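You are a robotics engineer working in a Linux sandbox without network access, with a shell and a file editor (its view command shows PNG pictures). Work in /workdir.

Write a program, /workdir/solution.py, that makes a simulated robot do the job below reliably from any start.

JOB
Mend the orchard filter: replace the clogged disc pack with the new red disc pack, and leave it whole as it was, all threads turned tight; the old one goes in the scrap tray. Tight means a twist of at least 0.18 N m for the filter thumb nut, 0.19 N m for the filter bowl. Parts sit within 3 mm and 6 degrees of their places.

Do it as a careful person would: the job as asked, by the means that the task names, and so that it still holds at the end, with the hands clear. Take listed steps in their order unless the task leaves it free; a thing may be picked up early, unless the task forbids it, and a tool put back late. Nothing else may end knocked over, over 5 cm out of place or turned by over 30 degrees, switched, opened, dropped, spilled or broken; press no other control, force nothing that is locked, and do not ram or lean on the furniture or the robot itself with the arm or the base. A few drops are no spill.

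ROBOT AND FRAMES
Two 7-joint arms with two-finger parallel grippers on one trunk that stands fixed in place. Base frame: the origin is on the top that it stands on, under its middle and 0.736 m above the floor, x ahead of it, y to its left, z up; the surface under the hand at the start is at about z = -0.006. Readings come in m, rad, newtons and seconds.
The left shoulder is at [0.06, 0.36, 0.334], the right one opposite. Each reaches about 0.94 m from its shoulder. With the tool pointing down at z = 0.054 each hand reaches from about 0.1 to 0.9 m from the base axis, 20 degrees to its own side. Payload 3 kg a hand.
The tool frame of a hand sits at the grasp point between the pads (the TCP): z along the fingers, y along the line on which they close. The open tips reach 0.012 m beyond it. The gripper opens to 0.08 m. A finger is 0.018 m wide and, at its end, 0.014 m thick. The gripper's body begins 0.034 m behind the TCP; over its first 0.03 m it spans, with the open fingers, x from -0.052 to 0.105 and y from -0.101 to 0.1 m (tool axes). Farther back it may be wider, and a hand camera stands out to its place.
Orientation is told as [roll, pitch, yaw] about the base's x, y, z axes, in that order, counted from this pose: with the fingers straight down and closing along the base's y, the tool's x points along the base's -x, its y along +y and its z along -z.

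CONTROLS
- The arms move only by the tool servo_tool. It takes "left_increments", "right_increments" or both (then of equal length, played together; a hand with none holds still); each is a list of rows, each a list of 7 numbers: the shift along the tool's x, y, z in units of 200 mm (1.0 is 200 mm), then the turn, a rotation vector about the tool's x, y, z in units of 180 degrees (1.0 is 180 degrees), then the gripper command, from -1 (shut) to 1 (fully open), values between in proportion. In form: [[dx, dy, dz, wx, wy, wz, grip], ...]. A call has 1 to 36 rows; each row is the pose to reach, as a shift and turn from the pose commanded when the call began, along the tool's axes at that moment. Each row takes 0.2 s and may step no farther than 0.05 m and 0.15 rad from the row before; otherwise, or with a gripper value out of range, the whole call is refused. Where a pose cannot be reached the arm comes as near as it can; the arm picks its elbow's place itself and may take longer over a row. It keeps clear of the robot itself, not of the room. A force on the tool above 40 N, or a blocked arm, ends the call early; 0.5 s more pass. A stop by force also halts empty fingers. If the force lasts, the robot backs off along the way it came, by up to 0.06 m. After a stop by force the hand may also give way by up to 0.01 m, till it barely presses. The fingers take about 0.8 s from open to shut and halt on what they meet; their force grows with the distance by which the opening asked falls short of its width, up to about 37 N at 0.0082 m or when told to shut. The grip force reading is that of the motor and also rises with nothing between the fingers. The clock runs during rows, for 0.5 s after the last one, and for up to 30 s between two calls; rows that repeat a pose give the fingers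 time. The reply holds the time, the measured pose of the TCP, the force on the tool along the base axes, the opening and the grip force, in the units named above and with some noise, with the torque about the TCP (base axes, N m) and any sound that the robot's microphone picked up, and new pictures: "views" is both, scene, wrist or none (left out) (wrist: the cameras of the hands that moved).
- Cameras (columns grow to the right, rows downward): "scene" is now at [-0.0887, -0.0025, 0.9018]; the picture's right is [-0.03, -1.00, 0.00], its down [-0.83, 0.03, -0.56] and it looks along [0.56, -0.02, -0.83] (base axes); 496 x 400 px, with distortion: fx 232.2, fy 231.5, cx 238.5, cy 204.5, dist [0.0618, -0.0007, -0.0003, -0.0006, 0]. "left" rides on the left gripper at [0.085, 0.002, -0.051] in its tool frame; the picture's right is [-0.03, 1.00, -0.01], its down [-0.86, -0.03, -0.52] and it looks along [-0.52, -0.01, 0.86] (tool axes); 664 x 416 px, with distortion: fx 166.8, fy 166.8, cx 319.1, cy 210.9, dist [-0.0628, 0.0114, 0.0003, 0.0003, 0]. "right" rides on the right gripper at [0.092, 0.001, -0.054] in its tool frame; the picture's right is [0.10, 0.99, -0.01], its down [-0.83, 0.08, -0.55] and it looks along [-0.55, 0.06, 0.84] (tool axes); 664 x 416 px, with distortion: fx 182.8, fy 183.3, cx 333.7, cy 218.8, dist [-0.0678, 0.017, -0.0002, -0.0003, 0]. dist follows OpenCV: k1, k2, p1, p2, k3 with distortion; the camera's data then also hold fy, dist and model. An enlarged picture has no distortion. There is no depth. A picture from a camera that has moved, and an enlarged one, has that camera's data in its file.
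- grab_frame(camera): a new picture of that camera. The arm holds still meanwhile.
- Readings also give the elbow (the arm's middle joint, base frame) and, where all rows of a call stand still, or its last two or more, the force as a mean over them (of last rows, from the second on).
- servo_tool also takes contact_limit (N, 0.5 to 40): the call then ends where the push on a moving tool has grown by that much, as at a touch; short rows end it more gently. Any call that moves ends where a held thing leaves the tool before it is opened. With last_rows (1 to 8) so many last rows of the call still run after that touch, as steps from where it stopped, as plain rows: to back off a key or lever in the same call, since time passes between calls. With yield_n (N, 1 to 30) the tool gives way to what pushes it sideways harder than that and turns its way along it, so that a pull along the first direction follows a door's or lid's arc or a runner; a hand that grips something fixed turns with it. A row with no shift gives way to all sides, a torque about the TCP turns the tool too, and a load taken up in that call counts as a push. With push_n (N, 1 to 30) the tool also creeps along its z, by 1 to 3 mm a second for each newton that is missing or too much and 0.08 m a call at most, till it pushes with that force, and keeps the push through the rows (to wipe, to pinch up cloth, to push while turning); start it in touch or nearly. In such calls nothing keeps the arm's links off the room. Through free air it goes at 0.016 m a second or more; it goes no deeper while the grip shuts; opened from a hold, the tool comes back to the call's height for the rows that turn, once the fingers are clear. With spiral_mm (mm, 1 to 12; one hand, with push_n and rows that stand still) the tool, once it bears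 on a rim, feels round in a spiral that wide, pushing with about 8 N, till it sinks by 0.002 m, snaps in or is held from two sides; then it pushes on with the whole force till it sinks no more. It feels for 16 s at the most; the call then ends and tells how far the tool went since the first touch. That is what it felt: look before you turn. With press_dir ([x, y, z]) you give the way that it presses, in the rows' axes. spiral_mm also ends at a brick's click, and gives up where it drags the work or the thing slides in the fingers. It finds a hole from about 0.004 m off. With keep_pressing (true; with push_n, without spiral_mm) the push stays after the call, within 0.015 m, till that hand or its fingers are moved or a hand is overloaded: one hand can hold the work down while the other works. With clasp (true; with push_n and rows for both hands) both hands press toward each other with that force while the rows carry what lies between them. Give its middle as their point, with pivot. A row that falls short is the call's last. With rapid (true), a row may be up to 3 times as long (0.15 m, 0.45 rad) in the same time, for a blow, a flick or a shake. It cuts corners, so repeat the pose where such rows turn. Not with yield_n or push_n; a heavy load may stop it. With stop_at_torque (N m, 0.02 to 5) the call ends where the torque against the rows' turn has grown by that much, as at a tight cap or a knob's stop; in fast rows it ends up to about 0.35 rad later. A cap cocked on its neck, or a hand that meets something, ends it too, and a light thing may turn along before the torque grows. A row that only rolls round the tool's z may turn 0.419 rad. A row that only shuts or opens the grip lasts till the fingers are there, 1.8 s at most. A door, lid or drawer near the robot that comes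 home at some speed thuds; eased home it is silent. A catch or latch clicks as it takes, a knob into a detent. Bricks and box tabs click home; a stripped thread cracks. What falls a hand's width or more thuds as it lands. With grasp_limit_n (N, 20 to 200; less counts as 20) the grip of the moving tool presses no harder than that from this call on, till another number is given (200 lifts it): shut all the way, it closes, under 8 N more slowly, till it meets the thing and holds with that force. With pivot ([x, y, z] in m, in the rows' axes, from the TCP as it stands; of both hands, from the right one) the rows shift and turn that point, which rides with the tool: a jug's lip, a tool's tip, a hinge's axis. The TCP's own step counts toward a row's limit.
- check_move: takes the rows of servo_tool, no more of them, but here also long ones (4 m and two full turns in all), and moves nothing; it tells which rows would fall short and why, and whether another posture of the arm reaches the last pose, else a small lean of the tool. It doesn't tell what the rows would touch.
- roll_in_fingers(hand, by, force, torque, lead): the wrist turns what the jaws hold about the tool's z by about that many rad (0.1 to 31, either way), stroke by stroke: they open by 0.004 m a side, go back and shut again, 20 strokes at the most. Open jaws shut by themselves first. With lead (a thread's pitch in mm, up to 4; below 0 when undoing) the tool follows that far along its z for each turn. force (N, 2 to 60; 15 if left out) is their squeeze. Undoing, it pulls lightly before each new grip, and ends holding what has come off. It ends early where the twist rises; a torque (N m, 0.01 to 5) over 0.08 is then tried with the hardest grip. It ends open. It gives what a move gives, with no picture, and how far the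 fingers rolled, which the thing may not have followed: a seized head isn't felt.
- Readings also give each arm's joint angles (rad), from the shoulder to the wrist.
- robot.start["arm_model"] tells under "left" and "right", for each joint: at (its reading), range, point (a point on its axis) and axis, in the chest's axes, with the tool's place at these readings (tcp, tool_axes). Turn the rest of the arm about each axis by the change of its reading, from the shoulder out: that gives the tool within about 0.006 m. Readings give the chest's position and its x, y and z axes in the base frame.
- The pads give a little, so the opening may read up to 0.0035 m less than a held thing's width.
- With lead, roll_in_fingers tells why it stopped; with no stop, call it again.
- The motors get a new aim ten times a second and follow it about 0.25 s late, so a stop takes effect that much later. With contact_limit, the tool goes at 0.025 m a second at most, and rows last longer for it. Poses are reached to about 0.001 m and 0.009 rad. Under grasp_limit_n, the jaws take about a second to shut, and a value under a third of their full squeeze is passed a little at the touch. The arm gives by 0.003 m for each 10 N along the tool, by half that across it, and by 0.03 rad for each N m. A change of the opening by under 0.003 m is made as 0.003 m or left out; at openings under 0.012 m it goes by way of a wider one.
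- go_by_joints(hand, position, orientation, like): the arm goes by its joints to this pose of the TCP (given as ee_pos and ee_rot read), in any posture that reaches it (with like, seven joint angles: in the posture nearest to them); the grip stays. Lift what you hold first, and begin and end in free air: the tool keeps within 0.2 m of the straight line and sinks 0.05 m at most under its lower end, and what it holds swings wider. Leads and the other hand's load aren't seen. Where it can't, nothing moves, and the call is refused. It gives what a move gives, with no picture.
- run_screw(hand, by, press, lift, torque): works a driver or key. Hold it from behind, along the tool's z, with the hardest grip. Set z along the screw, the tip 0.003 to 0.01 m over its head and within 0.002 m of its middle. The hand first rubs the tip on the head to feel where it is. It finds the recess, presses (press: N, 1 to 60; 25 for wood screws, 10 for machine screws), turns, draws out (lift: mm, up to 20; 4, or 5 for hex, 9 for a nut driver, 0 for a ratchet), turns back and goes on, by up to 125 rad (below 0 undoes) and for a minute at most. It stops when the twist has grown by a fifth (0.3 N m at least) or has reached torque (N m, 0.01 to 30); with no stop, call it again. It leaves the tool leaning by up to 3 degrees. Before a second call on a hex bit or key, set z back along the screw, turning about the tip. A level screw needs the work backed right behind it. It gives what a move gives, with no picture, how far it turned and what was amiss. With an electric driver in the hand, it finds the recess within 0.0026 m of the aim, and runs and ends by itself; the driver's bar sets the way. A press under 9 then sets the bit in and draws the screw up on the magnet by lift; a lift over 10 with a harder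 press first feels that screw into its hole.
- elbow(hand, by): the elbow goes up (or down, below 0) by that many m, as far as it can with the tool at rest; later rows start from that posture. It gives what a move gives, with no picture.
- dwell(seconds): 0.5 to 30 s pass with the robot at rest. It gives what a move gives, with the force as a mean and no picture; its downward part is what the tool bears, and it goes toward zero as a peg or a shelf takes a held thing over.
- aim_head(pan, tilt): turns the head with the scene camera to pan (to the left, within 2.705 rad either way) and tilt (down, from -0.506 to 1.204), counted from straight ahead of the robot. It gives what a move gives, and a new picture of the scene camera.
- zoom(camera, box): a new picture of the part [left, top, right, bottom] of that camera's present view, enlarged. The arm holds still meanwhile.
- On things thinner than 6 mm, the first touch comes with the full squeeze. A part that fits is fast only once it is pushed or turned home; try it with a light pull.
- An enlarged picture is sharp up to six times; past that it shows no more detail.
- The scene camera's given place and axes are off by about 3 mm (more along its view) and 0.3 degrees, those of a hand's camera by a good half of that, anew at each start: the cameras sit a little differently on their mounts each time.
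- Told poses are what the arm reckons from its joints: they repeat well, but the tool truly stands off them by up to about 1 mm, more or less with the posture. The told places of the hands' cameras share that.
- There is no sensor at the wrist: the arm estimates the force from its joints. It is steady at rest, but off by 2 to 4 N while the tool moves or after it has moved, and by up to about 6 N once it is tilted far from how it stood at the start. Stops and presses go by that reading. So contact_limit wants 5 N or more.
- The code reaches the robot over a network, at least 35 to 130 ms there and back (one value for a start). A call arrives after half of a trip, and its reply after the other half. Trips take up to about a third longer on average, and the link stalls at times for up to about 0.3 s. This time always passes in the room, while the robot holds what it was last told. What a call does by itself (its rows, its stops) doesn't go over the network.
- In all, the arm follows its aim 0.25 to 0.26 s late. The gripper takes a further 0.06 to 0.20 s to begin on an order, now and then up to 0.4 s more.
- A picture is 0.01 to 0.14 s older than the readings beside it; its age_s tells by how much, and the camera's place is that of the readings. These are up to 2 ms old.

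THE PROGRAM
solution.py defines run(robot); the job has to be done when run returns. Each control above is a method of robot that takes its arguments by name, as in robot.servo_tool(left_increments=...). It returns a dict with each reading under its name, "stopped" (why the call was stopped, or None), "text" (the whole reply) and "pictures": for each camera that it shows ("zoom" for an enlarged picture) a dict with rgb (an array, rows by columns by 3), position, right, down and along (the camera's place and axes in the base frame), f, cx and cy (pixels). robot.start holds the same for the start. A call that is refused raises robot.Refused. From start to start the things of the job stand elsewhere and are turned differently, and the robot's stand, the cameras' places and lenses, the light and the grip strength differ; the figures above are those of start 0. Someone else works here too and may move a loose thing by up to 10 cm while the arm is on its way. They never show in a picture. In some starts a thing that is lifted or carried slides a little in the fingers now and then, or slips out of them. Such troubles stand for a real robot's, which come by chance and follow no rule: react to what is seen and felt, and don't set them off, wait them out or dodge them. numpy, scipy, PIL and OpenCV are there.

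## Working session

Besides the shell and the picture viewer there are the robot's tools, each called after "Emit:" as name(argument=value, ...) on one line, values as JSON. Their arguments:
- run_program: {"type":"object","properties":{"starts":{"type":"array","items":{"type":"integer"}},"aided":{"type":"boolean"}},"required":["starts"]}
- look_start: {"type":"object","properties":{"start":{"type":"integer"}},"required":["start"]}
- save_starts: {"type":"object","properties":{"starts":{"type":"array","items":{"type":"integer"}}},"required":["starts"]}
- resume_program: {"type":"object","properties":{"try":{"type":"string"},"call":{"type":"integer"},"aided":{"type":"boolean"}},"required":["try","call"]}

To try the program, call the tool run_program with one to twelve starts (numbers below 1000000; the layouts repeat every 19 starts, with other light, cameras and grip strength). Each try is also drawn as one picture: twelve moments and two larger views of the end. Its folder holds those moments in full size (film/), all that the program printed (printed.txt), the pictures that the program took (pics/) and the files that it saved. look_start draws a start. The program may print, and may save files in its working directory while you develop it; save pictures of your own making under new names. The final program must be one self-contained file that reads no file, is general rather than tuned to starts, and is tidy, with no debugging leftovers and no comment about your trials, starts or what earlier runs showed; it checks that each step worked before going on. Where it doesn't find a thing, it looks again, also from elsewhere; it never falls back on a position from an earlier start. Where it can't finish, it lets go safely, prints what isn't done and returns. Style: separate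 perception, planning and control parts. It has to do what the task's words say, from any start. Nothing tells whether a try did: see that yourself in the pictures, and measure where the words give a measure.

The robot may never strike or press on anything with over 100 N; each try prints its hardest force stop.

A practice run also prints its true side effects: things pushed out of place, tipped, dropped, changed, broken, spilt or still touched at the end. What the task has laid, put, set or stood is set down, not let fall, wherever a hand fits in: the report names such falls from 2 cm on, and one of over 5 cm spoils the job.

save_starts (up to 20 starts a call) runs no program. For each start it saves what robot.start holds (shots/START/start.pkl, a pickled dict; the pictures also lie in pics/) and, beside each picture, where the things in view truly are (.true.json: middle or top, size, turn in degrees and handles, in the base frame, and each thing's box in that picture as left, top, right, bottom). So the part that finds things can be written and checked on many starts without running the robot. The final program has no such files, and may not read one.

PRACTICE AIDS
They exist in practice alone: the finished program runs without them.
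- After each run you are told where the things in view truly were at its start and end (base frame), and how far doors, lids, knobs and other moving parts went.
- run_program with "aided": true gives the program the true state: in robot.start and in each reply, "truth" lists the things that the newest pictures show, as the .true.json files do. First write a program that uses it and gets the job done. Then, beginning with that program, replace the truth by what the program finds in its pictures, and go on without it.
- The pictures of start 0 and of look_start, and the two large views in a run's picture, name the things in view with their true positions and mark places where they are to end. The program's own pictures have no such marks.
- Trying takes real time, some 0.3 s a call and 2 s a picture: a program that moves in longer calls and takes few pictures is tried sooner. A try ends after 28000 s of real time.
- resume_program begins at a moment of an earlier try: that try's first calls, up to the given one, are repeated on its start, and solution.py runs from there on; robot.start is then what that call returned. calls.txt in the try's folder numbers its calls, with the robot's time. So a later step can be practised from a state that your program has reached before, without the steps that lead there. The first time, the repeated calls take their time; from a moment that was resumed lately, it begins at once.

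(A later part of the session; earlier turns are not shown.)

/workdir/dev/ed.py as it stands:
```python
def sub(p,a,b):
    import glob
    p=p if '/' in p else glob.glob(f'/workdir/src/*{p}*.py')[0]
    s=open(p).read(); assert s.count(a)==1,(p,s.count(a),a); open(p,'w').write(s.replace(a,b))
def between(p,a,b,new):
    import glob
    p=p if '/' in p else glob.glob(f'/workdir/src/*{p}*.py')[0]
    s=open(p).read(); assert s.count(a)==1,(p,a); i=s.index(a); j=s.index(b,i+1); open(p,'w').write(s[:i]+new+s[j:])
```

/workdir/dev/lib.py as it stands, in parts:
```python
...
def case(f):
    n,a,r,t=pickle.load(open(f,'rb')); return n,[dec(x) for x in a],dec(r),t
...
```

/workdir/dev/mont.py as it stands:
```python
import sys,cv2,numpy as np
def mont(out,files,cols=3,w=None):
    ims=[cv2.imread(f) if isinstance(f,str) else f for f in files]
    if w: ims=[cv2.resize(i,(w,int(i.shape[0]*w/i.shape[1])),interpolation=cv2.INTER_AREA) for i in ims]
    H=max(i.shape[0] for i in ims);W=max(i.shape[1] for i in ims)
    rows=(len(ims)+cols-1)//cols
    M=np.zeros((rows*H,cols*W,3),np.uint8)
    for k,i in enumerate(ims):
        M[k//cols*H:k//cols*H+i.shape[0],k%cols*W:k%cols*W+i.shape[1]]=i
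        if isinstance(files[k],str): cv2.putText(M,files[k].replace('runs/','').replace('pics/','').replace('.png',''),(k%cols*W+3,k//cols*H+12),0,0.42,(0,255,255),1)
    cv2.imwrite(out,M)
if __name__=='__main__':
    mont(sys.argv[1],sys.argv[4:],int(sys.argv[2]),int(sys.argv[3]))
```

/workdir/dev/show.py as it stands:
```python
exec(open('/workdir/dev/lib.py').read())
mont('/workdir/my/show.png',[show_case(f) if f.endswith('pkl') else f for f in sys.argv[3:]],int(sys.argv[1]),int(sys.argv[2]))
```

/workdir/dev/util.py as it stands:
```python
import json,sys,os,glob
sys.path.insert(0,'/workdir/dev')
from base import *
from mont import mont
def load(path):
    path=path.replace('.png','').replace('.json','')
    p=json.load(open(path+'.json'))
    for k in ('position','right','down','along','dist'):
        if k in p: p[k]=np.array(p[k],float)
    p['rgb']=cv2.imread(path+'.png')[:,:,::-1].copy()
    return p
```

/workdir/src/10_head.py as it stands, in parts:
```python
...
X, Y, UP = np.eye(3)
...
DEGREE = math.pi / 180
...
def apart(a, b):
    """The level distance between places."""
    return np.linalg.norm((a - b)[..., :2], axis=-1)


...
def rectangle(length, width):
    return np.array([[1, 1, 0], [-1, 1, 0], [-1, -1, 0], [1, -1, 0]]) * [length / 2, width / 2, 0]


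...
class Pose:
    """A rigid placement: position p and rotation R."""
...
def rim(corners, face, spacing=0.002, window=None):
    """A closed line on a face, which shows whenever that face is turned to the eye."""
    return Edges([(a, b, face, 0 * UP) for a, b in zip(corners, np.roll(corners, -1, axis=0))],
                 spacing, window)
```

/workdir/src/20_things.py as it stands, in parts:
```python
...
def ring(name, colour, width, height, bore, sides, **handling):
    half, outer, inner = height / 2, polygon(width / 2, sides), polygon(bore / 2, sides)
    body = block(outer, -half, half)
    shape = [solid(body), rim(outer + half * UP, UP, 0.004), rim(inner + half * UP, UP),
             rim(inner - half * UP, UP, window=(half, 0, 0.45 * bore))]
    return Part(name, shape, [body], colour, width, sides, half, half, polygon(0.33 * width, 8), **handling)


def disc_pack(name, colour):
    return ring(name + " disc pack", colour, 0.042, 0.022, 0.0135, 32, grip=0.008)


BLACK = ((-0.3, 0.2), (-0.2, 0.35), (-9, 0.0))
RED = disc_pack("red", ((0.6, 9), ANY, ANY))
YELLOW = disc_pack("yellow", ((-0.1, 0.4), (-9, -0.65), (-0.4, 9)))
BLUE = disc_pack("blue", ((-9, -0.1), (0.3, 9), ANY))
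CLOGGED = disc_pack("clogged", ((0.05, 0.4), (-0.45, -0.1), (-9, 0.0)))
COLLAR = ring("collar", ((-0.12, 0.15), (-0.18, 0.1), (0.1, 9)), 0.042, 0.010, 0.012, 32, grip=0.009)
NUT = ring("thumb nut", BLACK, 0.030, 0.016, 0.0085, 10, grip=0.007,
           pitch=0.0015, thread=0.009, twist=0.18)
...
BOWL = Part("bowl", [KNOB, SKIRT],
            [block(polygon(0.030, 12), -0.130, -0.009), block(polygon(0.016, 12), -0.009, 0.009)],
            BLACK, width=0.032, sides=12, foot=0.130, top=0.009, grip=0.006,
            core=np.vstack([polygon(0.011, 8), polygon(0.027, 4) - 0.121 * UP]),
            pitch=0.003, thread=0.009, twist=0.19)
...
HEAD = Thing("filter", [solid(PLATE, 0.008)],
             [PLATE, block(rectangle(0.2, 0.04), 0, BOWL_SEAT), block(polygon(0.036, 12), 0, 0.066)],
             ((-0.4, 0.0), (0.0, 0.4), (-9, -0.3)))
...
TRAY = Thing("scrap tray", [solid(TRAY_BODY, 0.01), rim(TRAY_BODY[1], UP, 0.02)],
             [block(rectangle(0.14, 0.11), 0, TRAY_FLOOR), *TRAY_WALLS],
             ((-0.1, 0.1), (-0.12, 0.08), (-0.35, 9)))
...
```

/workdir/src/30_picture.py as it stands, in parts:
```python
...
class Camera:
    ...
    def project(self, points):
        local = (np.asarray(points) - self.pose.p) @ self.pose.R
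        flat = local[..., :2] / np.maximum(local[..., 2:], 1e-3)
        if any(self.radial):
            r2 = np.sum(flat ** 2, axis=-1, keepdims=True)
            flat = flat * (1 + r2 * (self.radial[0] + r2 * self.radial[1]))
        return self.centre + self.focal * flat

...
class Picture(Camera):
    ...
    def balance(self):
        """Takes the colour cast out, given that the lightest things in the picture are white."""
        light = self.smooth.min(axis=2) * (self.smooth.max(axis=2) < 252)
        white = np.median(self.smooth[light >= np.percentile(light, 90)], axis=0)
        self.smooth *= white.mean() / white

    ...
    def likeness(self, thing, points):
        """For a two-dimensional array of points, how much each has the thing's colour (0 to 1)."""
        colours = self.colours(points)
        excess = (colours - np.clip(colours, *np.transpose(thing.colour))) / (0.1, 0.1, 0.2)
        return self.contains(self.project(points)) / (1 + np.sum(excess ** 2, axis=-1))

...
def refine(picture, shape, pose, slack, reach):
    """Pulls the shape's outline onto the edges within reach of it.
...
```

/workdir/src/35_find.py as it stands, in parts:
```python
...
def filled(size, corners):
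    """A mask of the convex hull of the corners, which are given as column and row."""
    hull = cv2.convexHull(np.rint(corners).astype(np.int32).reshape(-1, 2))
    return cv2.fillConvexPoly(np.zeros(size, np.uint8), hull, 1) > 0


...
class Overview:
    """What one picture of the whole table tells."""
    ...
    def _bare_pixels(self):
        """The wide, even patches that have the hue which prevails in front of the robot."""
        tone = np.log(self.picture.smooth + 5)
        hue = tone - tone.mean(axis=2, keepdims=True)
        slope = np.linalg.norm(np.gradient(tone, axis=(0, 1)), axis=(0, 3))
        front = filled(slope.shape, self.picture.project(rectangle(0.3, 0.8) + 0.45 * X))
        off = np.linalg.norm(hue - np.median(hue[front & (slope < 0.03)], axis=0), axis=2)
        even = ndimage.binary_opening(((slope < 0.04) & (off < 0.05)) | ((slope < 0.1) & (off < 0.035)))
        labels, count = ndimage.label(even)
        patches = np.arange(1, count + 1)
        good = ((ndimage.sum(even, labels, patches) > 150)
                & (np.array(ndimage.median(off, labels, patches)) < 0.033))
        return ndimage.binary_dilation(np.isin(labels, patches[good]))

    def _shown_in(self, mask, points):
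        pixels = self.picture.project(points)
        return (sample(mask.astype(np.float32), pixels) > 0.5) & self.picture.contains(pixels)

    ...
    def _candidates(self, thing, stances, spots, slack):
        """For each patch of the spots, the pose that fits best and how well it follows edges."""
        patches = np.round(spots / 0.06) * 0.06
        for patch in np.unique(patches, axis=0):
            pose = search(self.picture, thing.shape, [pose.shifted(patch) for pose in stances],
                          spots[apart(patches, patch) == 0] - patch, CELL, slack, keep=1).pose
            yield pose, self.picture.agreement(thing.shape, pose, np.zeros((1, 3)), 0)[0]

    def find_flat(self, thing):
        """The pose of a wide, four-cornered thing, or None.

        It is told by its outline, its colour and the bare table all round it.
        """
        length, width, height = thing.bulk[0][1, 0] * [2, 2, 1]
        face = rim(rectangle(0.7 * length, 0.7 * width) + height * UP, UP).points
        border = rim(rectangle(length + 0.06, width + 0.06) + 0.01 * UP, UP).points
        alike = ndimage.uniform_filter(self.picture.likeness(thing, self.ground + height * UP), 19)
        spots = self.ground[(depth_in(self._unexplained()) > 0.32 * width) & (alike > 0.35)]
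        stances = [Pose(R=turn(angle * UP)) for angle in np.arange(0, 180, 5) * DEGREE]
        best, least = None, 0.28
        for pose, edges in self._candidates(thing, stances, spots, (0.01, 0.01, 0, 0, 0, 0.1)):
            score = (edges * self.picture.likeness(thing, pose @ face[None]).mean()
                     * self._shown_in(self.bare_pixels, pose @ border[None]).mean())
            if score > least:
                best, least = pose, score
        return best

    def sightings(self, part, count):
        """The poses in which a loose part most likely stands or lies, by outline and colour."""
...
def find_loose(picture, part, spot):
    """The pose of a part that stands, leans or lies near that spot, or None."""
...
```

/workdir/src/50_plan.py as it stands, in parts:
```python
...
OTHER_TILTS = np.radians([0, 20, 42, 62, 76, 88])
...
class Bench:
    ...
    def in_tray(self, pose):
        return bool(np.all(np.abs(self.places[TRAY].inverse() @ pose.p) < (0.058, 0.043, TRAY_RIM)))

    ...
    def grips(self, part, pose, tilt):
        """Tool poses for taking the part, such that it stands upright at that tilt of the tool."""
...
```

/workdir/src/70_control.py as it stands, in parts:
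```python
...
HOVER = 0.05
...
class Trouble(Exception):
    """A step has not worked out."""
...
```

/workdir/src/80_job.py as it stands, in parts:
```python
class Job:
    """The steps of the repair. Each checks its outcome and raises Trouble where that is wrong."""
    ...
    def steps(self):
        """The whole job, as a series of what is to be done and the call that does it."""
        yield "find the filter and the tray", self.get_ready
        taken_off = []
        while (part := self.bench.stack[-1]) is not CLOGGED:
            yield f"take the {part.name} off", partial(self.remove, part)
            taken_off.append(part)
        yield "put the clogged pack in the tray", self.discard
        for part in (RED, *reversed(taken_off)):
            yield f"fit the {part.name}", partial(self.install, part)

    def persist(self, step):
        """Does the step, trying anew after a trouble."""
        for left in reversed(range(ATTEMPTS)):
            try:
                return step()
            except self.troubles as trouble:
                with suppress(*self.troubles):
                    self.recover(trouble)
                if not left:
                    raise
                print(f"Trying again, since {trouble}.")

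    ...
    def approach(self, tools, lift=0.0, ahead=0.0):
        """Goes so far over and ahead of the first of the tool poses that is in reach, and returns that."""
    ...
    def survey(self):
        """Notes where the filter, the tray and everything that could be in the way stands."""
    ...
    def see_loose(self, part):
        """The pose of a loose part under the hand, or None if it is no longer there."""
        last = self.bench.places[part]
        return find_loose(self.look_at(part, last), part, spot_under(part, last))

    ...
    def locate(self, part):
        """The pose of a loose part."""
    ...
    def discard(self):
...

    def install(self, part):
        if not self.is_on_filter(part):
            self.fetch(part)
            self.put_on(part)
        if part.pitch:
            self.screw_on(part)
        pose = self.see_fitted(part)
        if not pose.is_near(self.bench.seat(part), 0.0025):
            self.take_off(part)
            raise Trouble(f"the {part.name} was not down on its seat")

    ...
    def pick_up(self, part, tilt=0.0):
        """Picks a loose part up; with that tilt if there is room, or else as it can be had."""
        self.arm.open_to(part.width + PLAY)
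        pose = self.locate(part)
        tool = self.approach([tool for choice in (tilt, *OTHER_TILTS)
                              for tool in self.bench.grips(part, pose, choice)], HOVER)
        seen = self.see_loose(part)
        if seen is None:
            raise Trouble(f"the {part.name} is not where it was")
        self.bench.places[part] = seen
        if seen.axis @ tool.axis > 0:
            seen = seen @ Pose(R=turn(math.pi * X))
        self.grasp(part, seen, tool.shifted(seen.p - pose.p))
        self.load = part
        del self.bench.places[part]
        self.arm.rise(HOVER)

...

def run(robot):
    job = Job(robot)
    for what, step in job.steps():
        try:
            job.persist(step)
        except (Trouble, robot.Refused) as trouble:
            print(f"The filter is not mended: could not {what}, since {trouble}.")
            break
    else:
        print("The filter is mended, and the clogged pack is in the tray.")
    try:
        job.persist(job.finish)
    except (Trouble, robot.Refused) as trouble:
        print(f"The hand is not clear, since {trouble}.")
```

```bash
cd /workdir && cat > /tmp/e.py <<'EOF'
exec(open('/workdir/dev/ed.py').read())
sub('find','''            score = (edges * self.picture.likeness(thing, pose @ face[None]).mean()
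                     * self._shown_in(self.bare_pixels, pose @ border[None]).mean())
''','''            inside, outside = (self._shown_in(self.bare_pixels, pose @ line).mean() for line in (face, border))
            score = edges * np.median(self.picture.likeness(thing, pose @ face)) * max(0, outside - inside)
''')
sub('find','rim(rectangle(0.7 * length, 0.7 * width) + height * UP, UP).points','rim(rectangle(0.75 * length, 0.75 * width) + height * UP, UP).points[None]')
sub('find','+ 0.01 * UP, UP).points','+ 0.01 * UP, UP).points[None]')
sub('find','None, 0.28','None, 0.3')
EOF
python3 /tmp/e.py; (python3 dev/t11.py head > /tmp/h.txt 2>&1 & python3 dev/t11.py hand > /tmp/g.txt 2>&1; wait); cat /tmp/h.txt; tail -30 /tmp/g.txt; sed -n '/install collar/,/install thumb/p' runs/028_start20/dev.log | grep -E "find_held|TROUBLE|park|   at" | cut -c1-140 | head -30
```

```text
filter 107 [0.49 0.53 0.59 0.64] false [0.14 0.24 0.25]
scrap tray 107 [0.39 0.45 0.55 0.61] false [0.19 0.27 0.32]
spares board 95 [0.55 0.62 0.7  0.77] false [0.15 0.21 0.25]
2.9589795776616747 s each
BAD runs/026_start16/f070_overview.pkl filter 0.09 0.11 None
BAD runs/026_start16/f088_overview.pkl filter 0.00 0.01 None
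filter 33 [0.   0.22 0.35 0.44] false [0.01 0.11 0.13]
scrap tray 6 [0.43 0.47 0.62 0.65] false [0.03 0.21 0.22]
0.35108579493857717 s each
[314 476]    at [ 609. -112.  110.] yaw 105 tilt 30 gaps [72. 64. 54. 54.] q [ 0.3  0.6  0.4  1.8 -0.8  1.1 -0.7]
[319 486]    at [ 621. -159.   14.] yaw -73 tilt -8 gaps [ 32.  -5. -12. -22.] q [ 0.4  0.6 -0.   2.  -0.2  0.6  1.8]
[331 499]    find_held collar [0.77] hold [ 0.2 -0.  10.6] tilt -8.5 (was [ 0.   0.6 10.7] -8.4) ERR [-0.6  0.1  0.4] lean 0.2/0 0.1s
[331 499] park collar
[334 507]    at [ 621. -161.   15.] yaw 120 tilt -9 gaps [44. 35.  9.  7.] q [-0.5  0.8  0.8  2.  -0.7  0.7 -1.4]
[341 518]    at [ 609. -112.  110.] yaw 105 tilt 30 gaps [72. 72. 62. 54.] q [ 0.8  0.6 -0.2  1.8 -0.5  1.  -0.9]
[346 527]    at [ 624. -159.   14.] yaw -70 tilt -8 gaps [ 32.  -9. -12. -22.] q [ 0.9  0.7 -0.5  2.   0.3  0.6  1.4]
[354 538]    find_held collar [0.77] hold [-0.  -0.   9.6] tilt -8.4 (was [-0.   0.2  9.3] -8.4) ERR [-0.4 -0.5  0.2] lean 0.0/0 0.1s
[354 538] park collar
[357 545]    at [ 621. -161.   14.] yaw 120 tilt -8 gaps [43. 34.  8.  6.] q [-0.1  0.7  0.4  2.  -0.2  0.6 -1.7]
[363 554]    at [ 607. -112.  110.] yaw 105 tilt 30 gaps [72. 64. 54. 54.] q [ 0.4  0.6  0.3  1.8 -0.7  1.1 -0.7]
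[368 564]    at [ 620. -159.   14.] yaw -73 tilt -8 gaps [ 31.  -6. -13. -23.] q [ 0.5  0.6 -0.1  2.  -0.1  0.6  1.8]
[378 576]    find_held collar [0.82] hold [ 0.3 -0.   9.5] tilt -8.8 (was [ 0.3 -0.2  9.3] -8.7) ERR [-0.4 -0.4  0.1] lean 0.4/0 0.1s
[378 576] park collar
[381 583]    at [ 621. -161.   14.] yaw 120 tilt -9 gaps [42. 34.  8.  6.] q [-0.4  0.8  0.7  2.  -0.6  0.7 -1.4]
[384 589] TROUBLE the hand gets no good hold of the collar
[389 595]    at [ 608. -112.  110.] yaw 105 tilt 30 gaps [72. 64. 54. 54.] q [ 0.4  0.6  0.3  1.8 -0.7  1.1 -0.7]
[394 605]    at [ 619. -159.   14.] yaw -71 tilt -8 gaps [ 32.  -9. -22. -22.] q [ 0.5  0.6 -0.1  2.  -0.1  0.6  1.7]
[406 618]    find_held collar [0.79] hold [-0.4 -0.1  9.4] tilt -8.3 (was [-0.4 -0.2  9.5] -8.2) ERR [-0.2 -0.2  0.3] lean 0.1/0 0.1s
[406 618] park collar
[409 626]    at [ 621. -162.   13.] yaw 120 tilt -8 gaps [43. 34.  8.  5.] q [-0.4  0.8  0.7  2.  -0.6  0.7 -1.4]
[416 636]    at [ 607. -112.  110.] yaw 105 tilt 30 gaps [72. 64. 54. 54.] q [ 0.4  0.6  0.2  1.8 -0.7  1.1 -0.8]
[420 641]    at [ 620. -160.   14.] yaw 135 tilt 0 gaps [37. 37.  0.  0.] q [-0.   0.6  0.3  2.  -0.4  0.6 -1.8]
[432 654]    find_held collar [0.76] hold [-0.4 -0.   8.9] tilt 0.1 (was [-0.4 -0.2  8.7] 0.2) ERR [-0.3 -0.2  0. ] lean 0.2/0 0.1s
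[434 658]    at [490. -37. 147.] yaw 30 tilt 0 gaps [115. 115. 115. 115.] q [ 0.4  0.3  0.2  2.  -0.1  0.8  0.2]
[439 661]    find_held collar [0.76] hold [-0.4 -0.   8.9] tilt 0.1 (was [-0.4 -0.   8.9] 0.1) ERR [ 0.  -0.5  0.1] lean 0.3/0 0.1s
[446 671]    at [490. -37. 147.] yaw 45 tilt 0 gaps [115. 115. 115. 115.] q [ 0.4  0.2  0.3  2.2 -0.1  0.7 -0.1]
```

```bash
cd /workdir && sed -n '/install collar/,/install thumb/p' runs/028_start20/dev.log | grep -E "find_loose" | cut -c1-140 | head -10; grep -h find_loose runs/028_start*/dev.log runs/024_start*/dev.log | grep -v "lean 0.0" | grep -v NONE | cut -c1-140 | head -20; python3 dev/show.py 2 664 runs/028_start20/f316_find_loose.pkl runs/028_start20/f321_find_loose.pkl
```

```text
[316 477]    find_loose collar [0.7, 0.77] off [-0.1 -0.3  4.9] lean 8.1 ERR [-0.3 -0.1  0.3] lean 8.1/0 1.3s
[321 487]    find_loose collar [0.77, 0.77] off [-0.1  0.3  8.1] lean 0.0 ERR [-0.4  0.3  0.5] lean 0.0/0 1.4s
[343 518]    find_loose collar [0.71, 0.78] off [2.1 0.3 5.2] lean 8.1 ERR [0.1 0.1 0.6] lean 8.1/0 1.2s
[348 528]    find_loose collar [0.77, 0.77] off [-0.5  0.1  7.6] lean 0.0 ERR [-0.4  0.2  0.3] lean 0.0/0 1.3s
[365 555]    find_loose collar [0.72, 0.77] off [ 0.3 -0.5  5.3] lean 8.4 ERR [-0.5 -0.3  0.6] lean 8.4/0 1.1s
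[370 565]    find_loose collar [0.77, 0.77] off [-0.1 -0.2  7.7] lean 0.0 ERR [-0.7 -0.5  0.3] lean 0.0/0 1.2s
[391 596]    find_loose collar [0.7, 0.76] off [-0.7  0.1  5.1] lean 8.0 ERR [-0.2  0.4  0.3] lean 8.0/0 1.3s
[396 605]    find_loose collar [0.77, 0.77] off [-0.4 -0.2  7.9] lean 0.0 ERR [-0.7  0.2  0.4] lean 0.0/0 1.3s
[418 636]    find_loose collar [0.71, 0.75] off [-0.2 -0.4  5.3] lean 0.0 ERR [-0.2 -0.3  0.6] lean 0.0/0 1.2s
[422 642]    find_loose collar [0.73, 0.74] off [-0.  -0.1  4.8] lean 0.0 ERR [-0.2 -0.3  0.4] lean 0.0/0 1.4s
[290 437]    find_loose collar [0.7, 0.8] off [-0.8 -0.3  5.3] lean 7.7 ERR [-0.3 -0.5  0.6] lean 7.7/0 1.2s
[316 477]    find_loose collar [0.7, 0.77] off [-0.1 -0.3  4.9] lean 8.1 ERR [-0.3 -0.1  0.3] lean 8.1/0 1.3s
[343 518]    find_loose collar [0.71, 0.78] off [2.1 0.3 5.2] lean 8.1 ERR [0.1 0.1 0.6] lean 8.1/0 1.2s
[365 555]    find_loose collar [0.72, 0.77] off [ 0.3 -0.5  5.3] lean 8.4 ERR [-0.5 -0.3  0.6] lean 8.4/0 1.1s
[391 596]    find_loose collar [0.7, 0.76] off [-0.7  0.1  5.1] lean 8.0 ERR [-0.2  0.4  0.3] lean 8.0/0 1.3s
[331 484]    find_loose collar [0.7, 0.78] off [-0.4 -0.   5.3] lean 8.2 ERR [-0.7  0.   0.1] lean 8.2/0 1.3s
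[352 512]    find_loose collar [0.71, 0.77] off [-0.3  0.2  5.1] lean 8.3 ERR [0.1 0.4 0.2] lean 8.3/0 1.2s
[373 541]    find_loose collar [0.71, 0.76] off [-1.6 -0.   5.3] lean 8.3 ERR [-0.5  0.8  0.3] lean 8.3/0 1.1s
[311 486]    find_loose collar [0.71, 0.78] off [-0.6  0.1  5.4] lean 7.5 ERR [ 0.5 -0.   0.5] lean 7.5/0 1.3s
[206 342]    find_loose red disc pack [0.86] off [-18.7  -1.8   5.4] lean 16.9 ERR [0.3 0.2 0.8] lean 16.9/17 0.7s
[210 348]    find_loose red disc pack [0.81] off [ 0.2  0.  -0.1] lean 16.4 ERR [0.5 0.3 0.7] lean 16.4/17 0.9s
[547 721]    find_loose bowl [0.58] off [ 5.6 -9.9 -1.4] lean 2.1 ERR [ 1.7 -1.8 -0.4] lean 2.1/0 1.2s
[482 702]    find_loose bowl [0.6] off [ 0.   0.4 -0.7] lean 1.6 ERR [ 1.1 -2.3  0.1] lean 1.6/0 1.3s
[207 348]    find_loose red disc pack [0.86] off [-5.8  0.6  6.5] lean 18.4 ERR [ 0.2 -0.4 -0.3] lean 18.4/19 0.7s
[211 352]    find_loose red disc pack [0.79] off [-0.  -0.2 -0.2] lean 17.7 ERR [ 0.2 -0.6 -0.5] lean 17.7/19 1.0s
[480 692]    find_loose bowl [0.59] off [-0.1 -0.   0. ] lean 0.5 ERR [ 0.4 -0.6 -0.5] lean 0.5/0 1.3s
[208 349]    find_loose red disc pack [0.86] off [-3.8 -5.2  6.3] lean 16.2 ERR [ 0.2 -0.2 -0.2] lean 16.2/17 0.7s
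[212 353]    find_loose red disc pack [0.89] off [ 0.1 -0.3  0.3] lean 16.6 ERR [ 0.3 -0.5  0.1] lean 16.6/17 0.8s
[457 661]    find_loose bowl [0.61] off [-0.9  0.3 -0.5] lean 1.0 ERR [ 1.1 -1.  -0.5] lean 1.0/0 1.3s
[191 322]    find_loose red disc pack [0.87] off [-5.2 -1.   3.1] lean 14.6 ERR [ 0.8 -0.  -0. ] lean 14.6/15 0.8s
```

View /workdir/my/show.png

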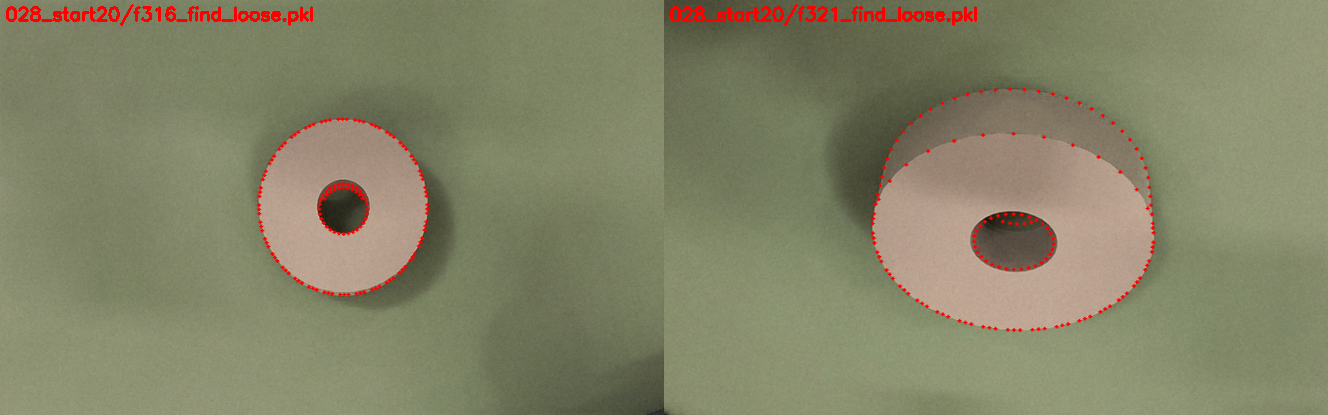

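```bash
cd /workdir && cat > dev/t16.py <<'EOF'
exec(open('/workdir/dev/lib.py').read())
np.set_printoptions(precision=2)
C={}
for f in sorted(glob.glob('runs/028_start*/*find_loose.pkl')):
    n,a,r,t=case(f)
    if r is not None and a[1] is not BOWL and r.lean<0.01: C.setdefault(a[1],[]).append((a[0],r))
for part,bores in ((COLLAR,[.012,.0124,.0127,.013,.0133,.0136]),(RED,[.0127,.013,.0133,.0136,.014]),(YELLOW,[.0127,.013,.0133,.0136,.014]),(NUT,[.008,.0083,.0086,.009])):
    for b in bores:
        q=ring('x',BLACK,part.width,2*part.foot,b,part.sides,grip=0)
        print(part.name,b,np.percentile([refine(p,q.shape,r,(0.01,0.01,0.01,0,0,0.3),0.001).support for p,r in C[part]],[0,50,100]))
EOF
python3 dev/t16.py; for s in 34 29; do echo == $s; grep -B8 -A14 TROUBLE runs/028_start$s/dev.log | grep -v check: | cut -c1-170; done
```

```text
collar 0.012 [0.68 0.72 0.78]
collar 0.0124 [0.75 0.81 0.86]
collar 0.0127 [0.85 0.88 0.91]
collar 0.013 [0.88 0.93 0.94]
collar 0.0133 [0.86 0.91 0.92]
collar 0.0136 [0.78 0.85 0.86]
red disc pack 0.0127 [0.72 0.85 0.88]
red disc pack 0.013 [0.75 0.87 0.91]
red disc pack 0.0133 [0.75 0.87 0.91]
red disc pack 0.0136 [0.73 0.84 0.87]
red disc pack 0.014 [0.68 0.77 0.79]
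yellow disc pack 0.0127 [0.8  0.84 0.88]
yellow disc pack 0.013 [0.82 0.87 0.91]
yellow disc pack 0.0133 [0.82 0.86 0.91]
yellow disc pack 0.0136 [0.78 0.84 0.86]
yellow disc pack 0.014 [0.72 0.76 0.8 ]
thumb nut 0.008 [0.75 0.92 0.95]
thumb nut 0.0083 [0.79 0.95 0.98]
thumb nut 0.0086 [0.81 0.96 0.99]
thumb nut 0.009 [0.8  0.94 0.98]
== 34
[341 497]    at [407.  83. 145.] yaw 45 tilt 0 gaps [115. 115. 115. 115.] q [ 0.9  0.2  0.   2.2 -0.   0.8  0.1]
[343 498]    find_upright collar [0.97] off [-0.   0.2  0.1] lean 0.0 ERR [-0.3 -0.6  0.8] lean 0.0/0 0.1s
[343 498] install thumb nut
[343 498] pick_up thumb nut
[346 502]    at [309. 214. 134.] yaw 15 tilt 30 gaps [99. 99. 89. 89.] q [0.9 0.8 0.1 1.4 0.3 1.4 0.6]
[348 502]    find_loose thumb nut [0.96, 0.96] off [ 0.3 -0.2  7.7] lean 0.0 ERR [ 0.7  0.4 -0.2] lean 0.0/0 0.9s
[350 509]    at [261. 200.  11.] yaw 90 tilt 0 gaps [  18.   18.    4. -238.] q [ 1.1  0.6  0.2  2.  -0.2  0.5 -0.2]
[352 509]    find_loose thumb nut [0.98, 0.99] off [-0.4  0.2  8.5] lean 0.0 ERR [0.3 0.6 0.3] lean 0.0/0 0.9s
[359 519] TROUBLE the fingers missed the thumb nut
[361 521] install thumb nut
[361 521] pick_up thumb nut
[364 528]    at [309. 214. 134.] yaw 15 tilt 30 gaps [99. 99. 89. 89.] q [0.9 0.8 0.1 1.4 0.3 1.4 0.6]
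[366 528]    find_loose thumb nut [0.06, 0.18] NONE 0.8s
[374 532]    at [310. 201. 257.] yaw 0 tilt 30 gaps [222. 222. 212. 203.] q [0.9 0.4 0.1 1.7 0.4 1.3 0.9]
[378 536]    at [364. 238. 134.] yaw -15 tilt 30 gaps [143.  99.  89.  89.] q [0.9 0.8 0.1 1.5 0.5 1.2 0.9]
[380 537]    find_loose thumb nut [0.96, 0.96] off [-0.6 -0.2  6.9] lean 0.0 ERR [ 0.4  0.6 -0.3] lean 0.0/0 0.8s
[382 542]    at [315. 251.  11.] yaw 45 tilt 0 gaps [ 32.  32.  31. -64.] q [ 1.1  0.7  0.1  1.7 -0.1  0.7  0.4]
== 29
[437 663]    at [309. 260. 228.] yaw 0 tilt 30 gaps [165. 148. 148. 130.] q [0.7 0.9 0.5 1.1 0.1 1.5 1. ]
[439 664]    find_loose bowl [0.85, 0.61] off [ -0.6  -0.  127. ] lean 0.0 ERR [-0.7 -1.1 -1.5] lean 0.0/0 5.3s
[442 676]    at [258. 260. 131.] yaw 165 tilt 0 gaps [  30.   30.   30. -117.] q [ 0.5  0.7  0.9  1.8 -0.7  1.  -1.2]
[444 677]    find_loose bowl [0.81, 0.56] off [  0.6   0.1 131.2] lean 0.0 ERR [-0.1 -0.9 -0.3] lean 0.0/0 5.6s
[454 693]    find_held bowl [0.79] hold [-0.5 -0.2  6.2] tilt 0.2 (was [-0.1  0.5  6.3] 0.3) ERR [-0.  -0.6 -0.7] lean 0.3/0 0.1s
[454 693] put_on bowl
[455 695] elbow     elbow [ 1.1  0.5  0.2  1.8 -0.1  0.9 -1.5] None
[457 697]     servo_tool stopped in row 8 (right hand): the held thing left the tool; the commanded pose is now the measured one z 190.2 F [-0.1 -1.6  2. ] Tz -0.02 w 0.0
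[457 697] TROUBLE a part slipped out of the fingers
[459 700] install bowl
[459 700] pick_up bowl
[462 704]    at [310. 130. 226.] yaw 165 tilt 30 gaps [40. 40. 35.  0.] q [ 1.1  0.2  0.3  2.2 -0.7  1.  -1. ]
[464 705]    find_loose bowl [0.2, 0.36] NONE 5.4s
[466 712]    at [315. 142. 256.] yaw 150 tilt 30 gaps [93. 78. 61. 27.] q [ 1.   0.2  0.2  2.  -0.6  1.1 -1. ]
[477 723]    at [378. 159. 226.] yaw 0 tilt 30 gaps [208. 208. 208. 208.] q [ 0.9  0.7 -0.1  1.3  0.4  1.6  0.7]
[479 724]    find_loose bowl [0.84, 0.58] off [ -0.5  -0.3 129.2] lean 0.0 ERR [-0.3 -1.3 -1.7] lean 0.0/0 5.5s
[481 733]    at [328. 159. 131.] yaw 75 tilt 0 gaps [30. 30. 11.  8.] q [ 1.   0.3  0.1  2.1 -0.   0.8 -0.2]
```

```bash
cd /workdir && cat > /tmp/e.py <<'EOF'
exec(open('/workdir/dev/ed.py').read())
sub('things','0.042, 0.022, 0.0135, 32','0.042, 0.022, 0.013, 32')
sub('things','0.042, 0.010, 0.012, 32','0.042, 0.010, 0.013, 32')
between('job','''        pose = self.locate(part)
        tool = self.approach([tool for choice''','''        if seen.axis @ tool.axis''','''        seen = self.locate(part)
        for _ in range(2):
            pose = seen
            tool = self.approach([tool for choice in (tilt, *OTHER_TILTS)
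                                  for tool in self.bench.grips(part, pose, choice)], HOVER)
            seen = self.see_loose(part)
            if seen is None:
                raise Trouble(f"the {part.name} is not where it was")
            self.bench.places[part] = seen
            if apart(seen.p, pose.p) < 0.006 and abs(seen.axis @ pose.axis) > math.cos(4 * DEGREE):
                break
''')
EOF
python3 /tmp/e.py; cat > dev/t17.py <<'EOF'
exec(open('/workdir/dev/lib.py').read())
np.set_printoptions(precision=2)
import re
for f in sorted(glob.glob('runs/02[48]_start*/f[12]??_overview.pkl')):
    n,a,r,t=case(f); pic,table=a
    o=t.get('clogged disc pack')
    if pic.pose.p[2]<0.8 or (o and o['centre'][2]>0.04): continue
    pic.balance(); ov=Overview(pic,table); t0=time.time(); S=ov.sightings(CLOGGED,3)
    print(f[5:22],o and np.array(o['centre']),[round(1000*apart(p.p,np.array(o['centre']))) if o else p.p for p in S],'%.1f'%(time.time()-t0))
EOF
python3 dev/t17.py; cat dev/t7.py | head -30
```

```text
024_start10/f196_ [0.48 0.15 0.01] [4, 352, 747] 2.7
024_start11/f200_ [0.42 0.28 0.01] [8, 449, 688] 4.0
024_start12/f203_ [0.19 0.13 0.01] [3, 696, 218] 4.1
024_start13/f192_ [0.3  0.17 0.01] [3, 457, 417] 3.7
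024_start14/f194_ [0.41 0.18 0.01] [7, 753, 252] 3.6
024_start16/f201_ [0.2  0.21 0.01] [2, 779, 878] 4.0
024_start4/f202_o [0.45 0.18 0.01] [7, 330, 769] 4.2
024_start5/f172_o [0.47 0.18 0.01] [5, 785, 344] 4.1
024_start6/f202_o [0.4  0.15 0.01] [5, 746, 656] 4.3
024_start7/f205_o [0.49 0.15 0.01] [10, 677, 353] 3.9
024_start8/f186_o [0.49 0.13 0.01] [9, 457, 620] 3.4
024_start9/f193_o [0.19 0.15 0.01] [2, 763, 286] 4.0
028_start19/f185_ [0.52 0.11 0.01] [6, 394, 356] 3.6
028_start20/f198_ [0.41 0.18 0.01] [4, 764, 666] 4.0
028_start22/f217_ [0.18 0.25 0.01] [7, 826, 343] 3.6
028_start24/f174_ [0.47 0.18 0.01] [3, 714, 345] 3.7
028_start26/f214_ [0.49 0.15 0.01] [3, 670, 736] 3.7
028_start28/f207_ [0.18 0.18 0.01] [2, 556, 591] 3.8
028_start29/f194_ [0.48 0.15 0.01] [5, 355, 394] 2.8
028_start31/f198_ [0.19 0.13 0.01] [3, 778, 757] 3.9
028_start34/f189_ [0.16 0.13 0.01] [4, 756, 447] 4.4
028_start36/f199_ [0.44 0.18 0.01] [9, 319, 757] 4.2
028_start37/f206_ [0.38 0.2  0.01] [3, 280, 541] 3.6
exec(open('/workdir/dev/lib.py').read())
_s=search; FS=[]
def search(*a,**k):
    FS.append(_s(*a,**k)); return FS[-1]
N={'collar':'filter collar','thumb nut':'filter thumb nut','bowl':'filter bowl'}
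def one(f):
    n,a,r,t=case(f); pic,part,spot=a; o=t.get(N.get(part.name,part.name)); FS.clear()
    if f<'runs/025': spot=spot-part.foot*UP
    find_loose(pic,part,spot); F=FS[-1] if FS[-1].support>FS[0].support+0.06 else FS[0]
    err=999 if o is None else 1000*np.linalg.norm(F.pose@((part.top-part.foot)/2*UP)-o['centre'])
    return f,part.name,err,F.support,pic.agreement(part.shape,F.pose,np.zeros((1,3)),0)[0],pic.likeness(part,F.pose@part.core[None]).mean(),F.pose.lean/DEGREE-(min(o['tilt'],180-o['tilt']) if o else 0),pic.colours(F.pose@part.core[None])[0].mean(axis=0)
from multiprocessing import Pool
F=[f for d in sorted(glob.glob('runs/02[345]_start*')) for f in sorted(glob.glob(d+'/f???_find_loose.pkl'))[:(8 if '025' in d else 18)]]
R=Pool(2).map(one,F,1); pickle.dump(R,open('/tmp/loose.pkl','wb'))
for n in sorted({r[1] for r in R}):
    P=[r for r in R if r[1]==n and r[2]<10]; Q=[r for r in R if r[1]==n and r[2]>=10]
    print(n,len(P),'min sup/agr/col',np.min([r[3:6] for r in P],axis=0),'err',max(r[2] for r in P).round(1),'lean',round(max(abs(r[6]) for r in P),1),np.min([r[7] for r in P],axis=0).round(2),np.max([r[7] for r in P],axis=0).round(2))
    for r in sorted(Q,key=lambda r:-r[3])[:3]: print('    neg',r[0],np.array(r[2:6]).round(2))
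```

```bash
cd /workdir && cat > /tmp/e.py <<'EOF'
exec(open('/workdir/dev/ed.py').read())
sub('job','''            yield f"fit the {part.name}", partial(self.install, part)
''','''            yield f"fit the {part.name}", partial(self.install, part)
        yield "leave the clogged pack in the tray", self.check_tray
''')
sub('job','''    def install(self, part):''','''    def check_tray(self):
        self.survey()
        if not any(map(self.bench.in_tray, self.overview.sightings(CLOGGED, 3))):
            self.discard()

    def install(self, part):''')
sub('job','''    def persist(self, step):''','''    def shortcomings(self):
        """What is not yet where it belongs, in words."""
        places = self.bench.places
        if not (CLOGGED in places and TRAY in places and self.bench.in_tray(places[CLOGGED])):
            yield "the clogged pack is not in the tray"
        for part in (RED, YELLOW, BLUE, COLLAR, NUT, BOWL):
            if part not in self.bench.stack:
                yield f"the {part.name} is not on the filter"

    def persist(self, step):''')
s=open('src/80_job.py').read(); s=s[:s.index('def run(robot):')]+'''def run(robot):
    job = Job(robot)
    for what, step in job.steps():
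        try:
            job.persist(step)
        except job.troubles as trouble:
            print(f"Could not {what}, since {trouble}.")
            for shortcoming in job.shortcomings():
                print(f"Not done: {shortcoming}.")
            break
    else:
        print("The filter is mended, and the clogged pack is in the tray.")
    try:
        job.persist(job.finish)
    except job.troubles as trouble:
        print(f"The hand is not clear, since {trouble}.")
'''; open('src/80_job.py','w').write(s)
sub('find','''    hull = cv2.convexHull(np.rint(corners).astype(np.int32).reshape(-1, 2))
    return cv2.fillConvexPoly(np.zeros(size, np.uint8), hull, 1) > 0
''','''    mask, corners = np.zeros(size, np.uint8), np.rint(corners).astype(np.int32).reshape(-1, 2)
    if len(corners):
        cv2.fillConvexPoly(mask, cv2.convexHull(corners), 1)
    return mask > 0
''')
sub('find','''        off = np.linalg.norm(hue - np.median(hue[front & (slope < 0.03)], axis=0), axis=2)
''','''        calm = (slope < 0.03) & (front if front.mean() > 0.05 else True)
        off = np.linalg.norm(hue - np.median(hue[calm], axis=0), axis=2)
''')
EOF
python3 /tmp/e.py; cat src/*.py | awk '{n=length($0); if(n>100)a++; if(n>104)b++; if(n>110)c++} END{print a,b,c}'; python3 - <<'EOF'
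exec(open('/workdir/dev/lib.py').read())
n,a,r,t=case('runs/028_start21/f007_overview.pkl'); pic=a[0]
print(filled(pic.rgb.shape[:2], pic.project(rectangle(0.3, 0.8) + 0.45 * X)).mean())
ov=Overview(*a); print(list(ov._candidates(HEAD,[Pose()],np.zeros((0,3)),[1]*6)))
EOF
which black autopep8 flake8 pyflakes pylint; python3 -c "import pyflakes" ; python3 --version
```

```text
47 19 3
0.147330931717701
[]
Python 3.13.15which: no black in (/usr/local/sbin:/usr/local/bin:/usr/sbin:/usr/bin:/sbin:/bin)
which: no autopep8 in (/usr/local/sbin:/usr/local/bin:/usr/sbin:/usr/bin:/sbin:/bin)
which: no flake8 in (/usr/local/sbin:/usr/local/bin:/usr/sbin:/usr/bin:/sbin:/bin)
which: no pyflakes in (/usr/local/sbin:/usr/local/bin:/usr/sbin:/usr/bin:/sbin:/bin)
which: no pylint in (/usr/local/sbin:/usr/local/bin:/usr/sbin:/usr/bin:/sbin:/bin)
Traceback (most recent call last):
  File "<string>", line 1, in <module>
    import pyflakes
ModuleNotFoundError: No module named 'pyflakes'
```

```bash
cd /workdir && awk 'length($0)>100{sub(/^src\//,"",FILENAME); print substr(FILENAME,1,2)":"FNR":"$0}' src/*.py
```

```text
10:134:    With a window (height, inner and outer radius) they show only through that zone round the z axis.
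10:141:            samples += [(start + (end - start) * (k + 0.5) / count, unit(end - start), first, second)
20:52:    return Part(name, shape, [body], colour, width, sides, half, half, polygon(0.33 * width, 8), **handling)
20:64:COLLAR = ring("collar", ((-0.12, 0.15), (-0.18, 0.1), (0.1, 9)), 0.042, 0.010, 0.013, 32, grip=0.009)
20:82:             [PLATE, block(rectangle(0.2, 0.04), 0, BOWL_SEAT), block(polygon(0.036, 12), 0, 0.066)],
20:90:TRAY_WALLS = [np.roll(block(rectangle(0.137, 0.107), 0, TRAY_RIM), k, axis=1)[:, :2] for k in range(4)]
20:96:              [BOARD_BODY, block(polygon(0.008, 8), 0, 0.018)], ((0.15, 0.6), (-0.6, -0.12), (-9, -0.1)))
30:65:        return np.log(np.stack([red / green, blue / green, (red + green + blue) / 3 / usual], axis=-1))
30:76:            gy, gx = np.gradient(cv2.GaussianBlur(np.log(self.rgb + 25), (0, 0), sigma), axis=(0, 1))
30:94:        doubled = np.column_stack([normals[:, 0] ** 2 - normals[:, 1] ** 2, 2 * normals.prod(axis=1)])
30:137:        slopes = np.column_stack([np.sum((picture.project(points + 1e-5 * motion) - pixels) * normals,
30:141:                                 slopes.T @ (weight * gap) + stiffness @ np.hstack(pose.step_to(start)))
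35:2:GRID = np.dstack(np.meshgrid(np.arange(0, 0.95, CELL), np.arange(-0.7, 0.5, CELL), 0, indexing="ij"))
35:46:        even = ndimage.binary_opening(((slope < 0.04) & (off < 0.05)) | ((slope < 0.1) & (off < 0.035)))
35:90:            inside, outside = (self._shown_in(self.bare_pixels, pose @ line).mean() for line in (face, border))
35:91:            score = edges * np.median(self.picture.likeness(thing, pose @ face)) * max(0, outside - inside)
35:128:    """Poses in which the part rests on the spot, leaning all ways round by each of these degrees."""
35:159:    """The pose of a held part in the tool's frame, or None. It may have slid and turned since hold."""
35:179:    fit = search(picture, PADS, [tool], lattice([0.005] * 3, 0.001), 0.001, [0.003] * 3 + [0.004] * 3)
35:186:    side = np.array([heading(facing + angle) for angle in np.linspace(-0.6, 0.6, 9)]) * RED.width / 2
50:21:LOOKOUTS = np.array([(0.55, -0.3, 0), (0.6, -0.05, 0), (0.45, 0.15, 0), (0.35, -0.05, 0), (0.33, -0.3, 0)])
50:53:    count = math.ceil(max(np.linalg.norm(change[:3]) / step, np.linalg.norm(change[3:]) / 0.125, 0.1))
50:60:    return [start @ Pose(share * shift, turn(share * rotation)) for share in np.linspace(0, 1, 41)[1:]]
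50:91:    """For each tool pose roughly: points over the wrist and forearm, and how awkward it is (0 to 1)."""
50:100:    centres = np.stack([wrist + 0.06 * hinge, wrist - 0.06 * hinge, wrist + 0.1 * forearm + 0.04 * hinge,
50:124:        """How high over the table the part stands in the filter: in the stack, or else on top of it."""
50:126:        return BOWL_SEAT if part is BOWL else STACK_SEAT + sum(other.foot + other.top for other in below)
50:152:        return {**self.places, SPINDLE: self.places[HEAD], **{part: self.seat(part) for part in self.stack}}
50:189:            hump = np.minimum(np.maximum.accumulate(needs), np.maximum.accumulate(needs[::-1])[::-1])
50:201:            tools = [tool_pose(pose.p + part.grip * axis, bearing(side * axis), tilt + side * math.acos(axis[2]))
50:210:        tools = [tool_pose(place + height * UP + 0.05 * heading(yaw), yaw, VIEW_TILT) for yaw in YAWS]
50:225:        """Tool poses that stand the part out of the way, where it can be taken as its seat calls for."""
50:234:        costs = np.where((free > girth + 0.022) & (edge > girth + 0.025), costs, np.inf)[::4, ::4].ravel()
50:239:        costs = costs[likely] + self.costs(grips, part.width + PLAY).reshape(len(spots), -1).min(axis=1) / 2
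70:94:        self._play([(0 * UP, 0 * UP)] * 2, push_n=2 * TOUCH, spiral_mm=3, press_dir=(-UP @ self.aim.R).tolist())
70:113:        self.reply = self.robot.go_by_joints(hand=self.side, position=ASIDE.p.tolist(), orientation=[0, 0, 0],
70:123:        """Turns in small steps and gives the mean of the torque readings, since each one is rough."""
80:49:            self.bench.places[self.load] = resting(self.load, self.arm.pose.at_height(self.bench.table).p)
80:65:        """Goes so far over and ahead of the first of the tool poses that is in reach, and returns that."""
80:70:            for path in self.bench.routes(self.arm.aim, end, self.burden(), keep_low=bool(self.load)):
80:144:        self.approach(self.bench.grips(part, seat, self.bench.tilt_for(part)), self.bench.lift_for(part))
80:166:        hold = find_held(self.look_at(part, self.arm.pose @ self.hold), part, self.arm.pose, self.hold)
80:185:        for overview in self.overviews((last or self.bench.places[HEAD]).at_height(self.bench.table).p):
80:207:        if loose and apart(self.bench.places.get(part, head).p, head.p) < 0.06 and self.see_seated(part):
80:360:        """Threads the held part onto the spindle, down to its seat or into the start of its thread."""
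80:361:        self.approach(self.bench.fittings(part, self.hold), self.bench.lift_for(part) + 0.01, ahead=0.06)
80:418:            if (not free or not pitch) and self.arm.aim.p[2] < seated + 0.003 and self.tighten(part):
```

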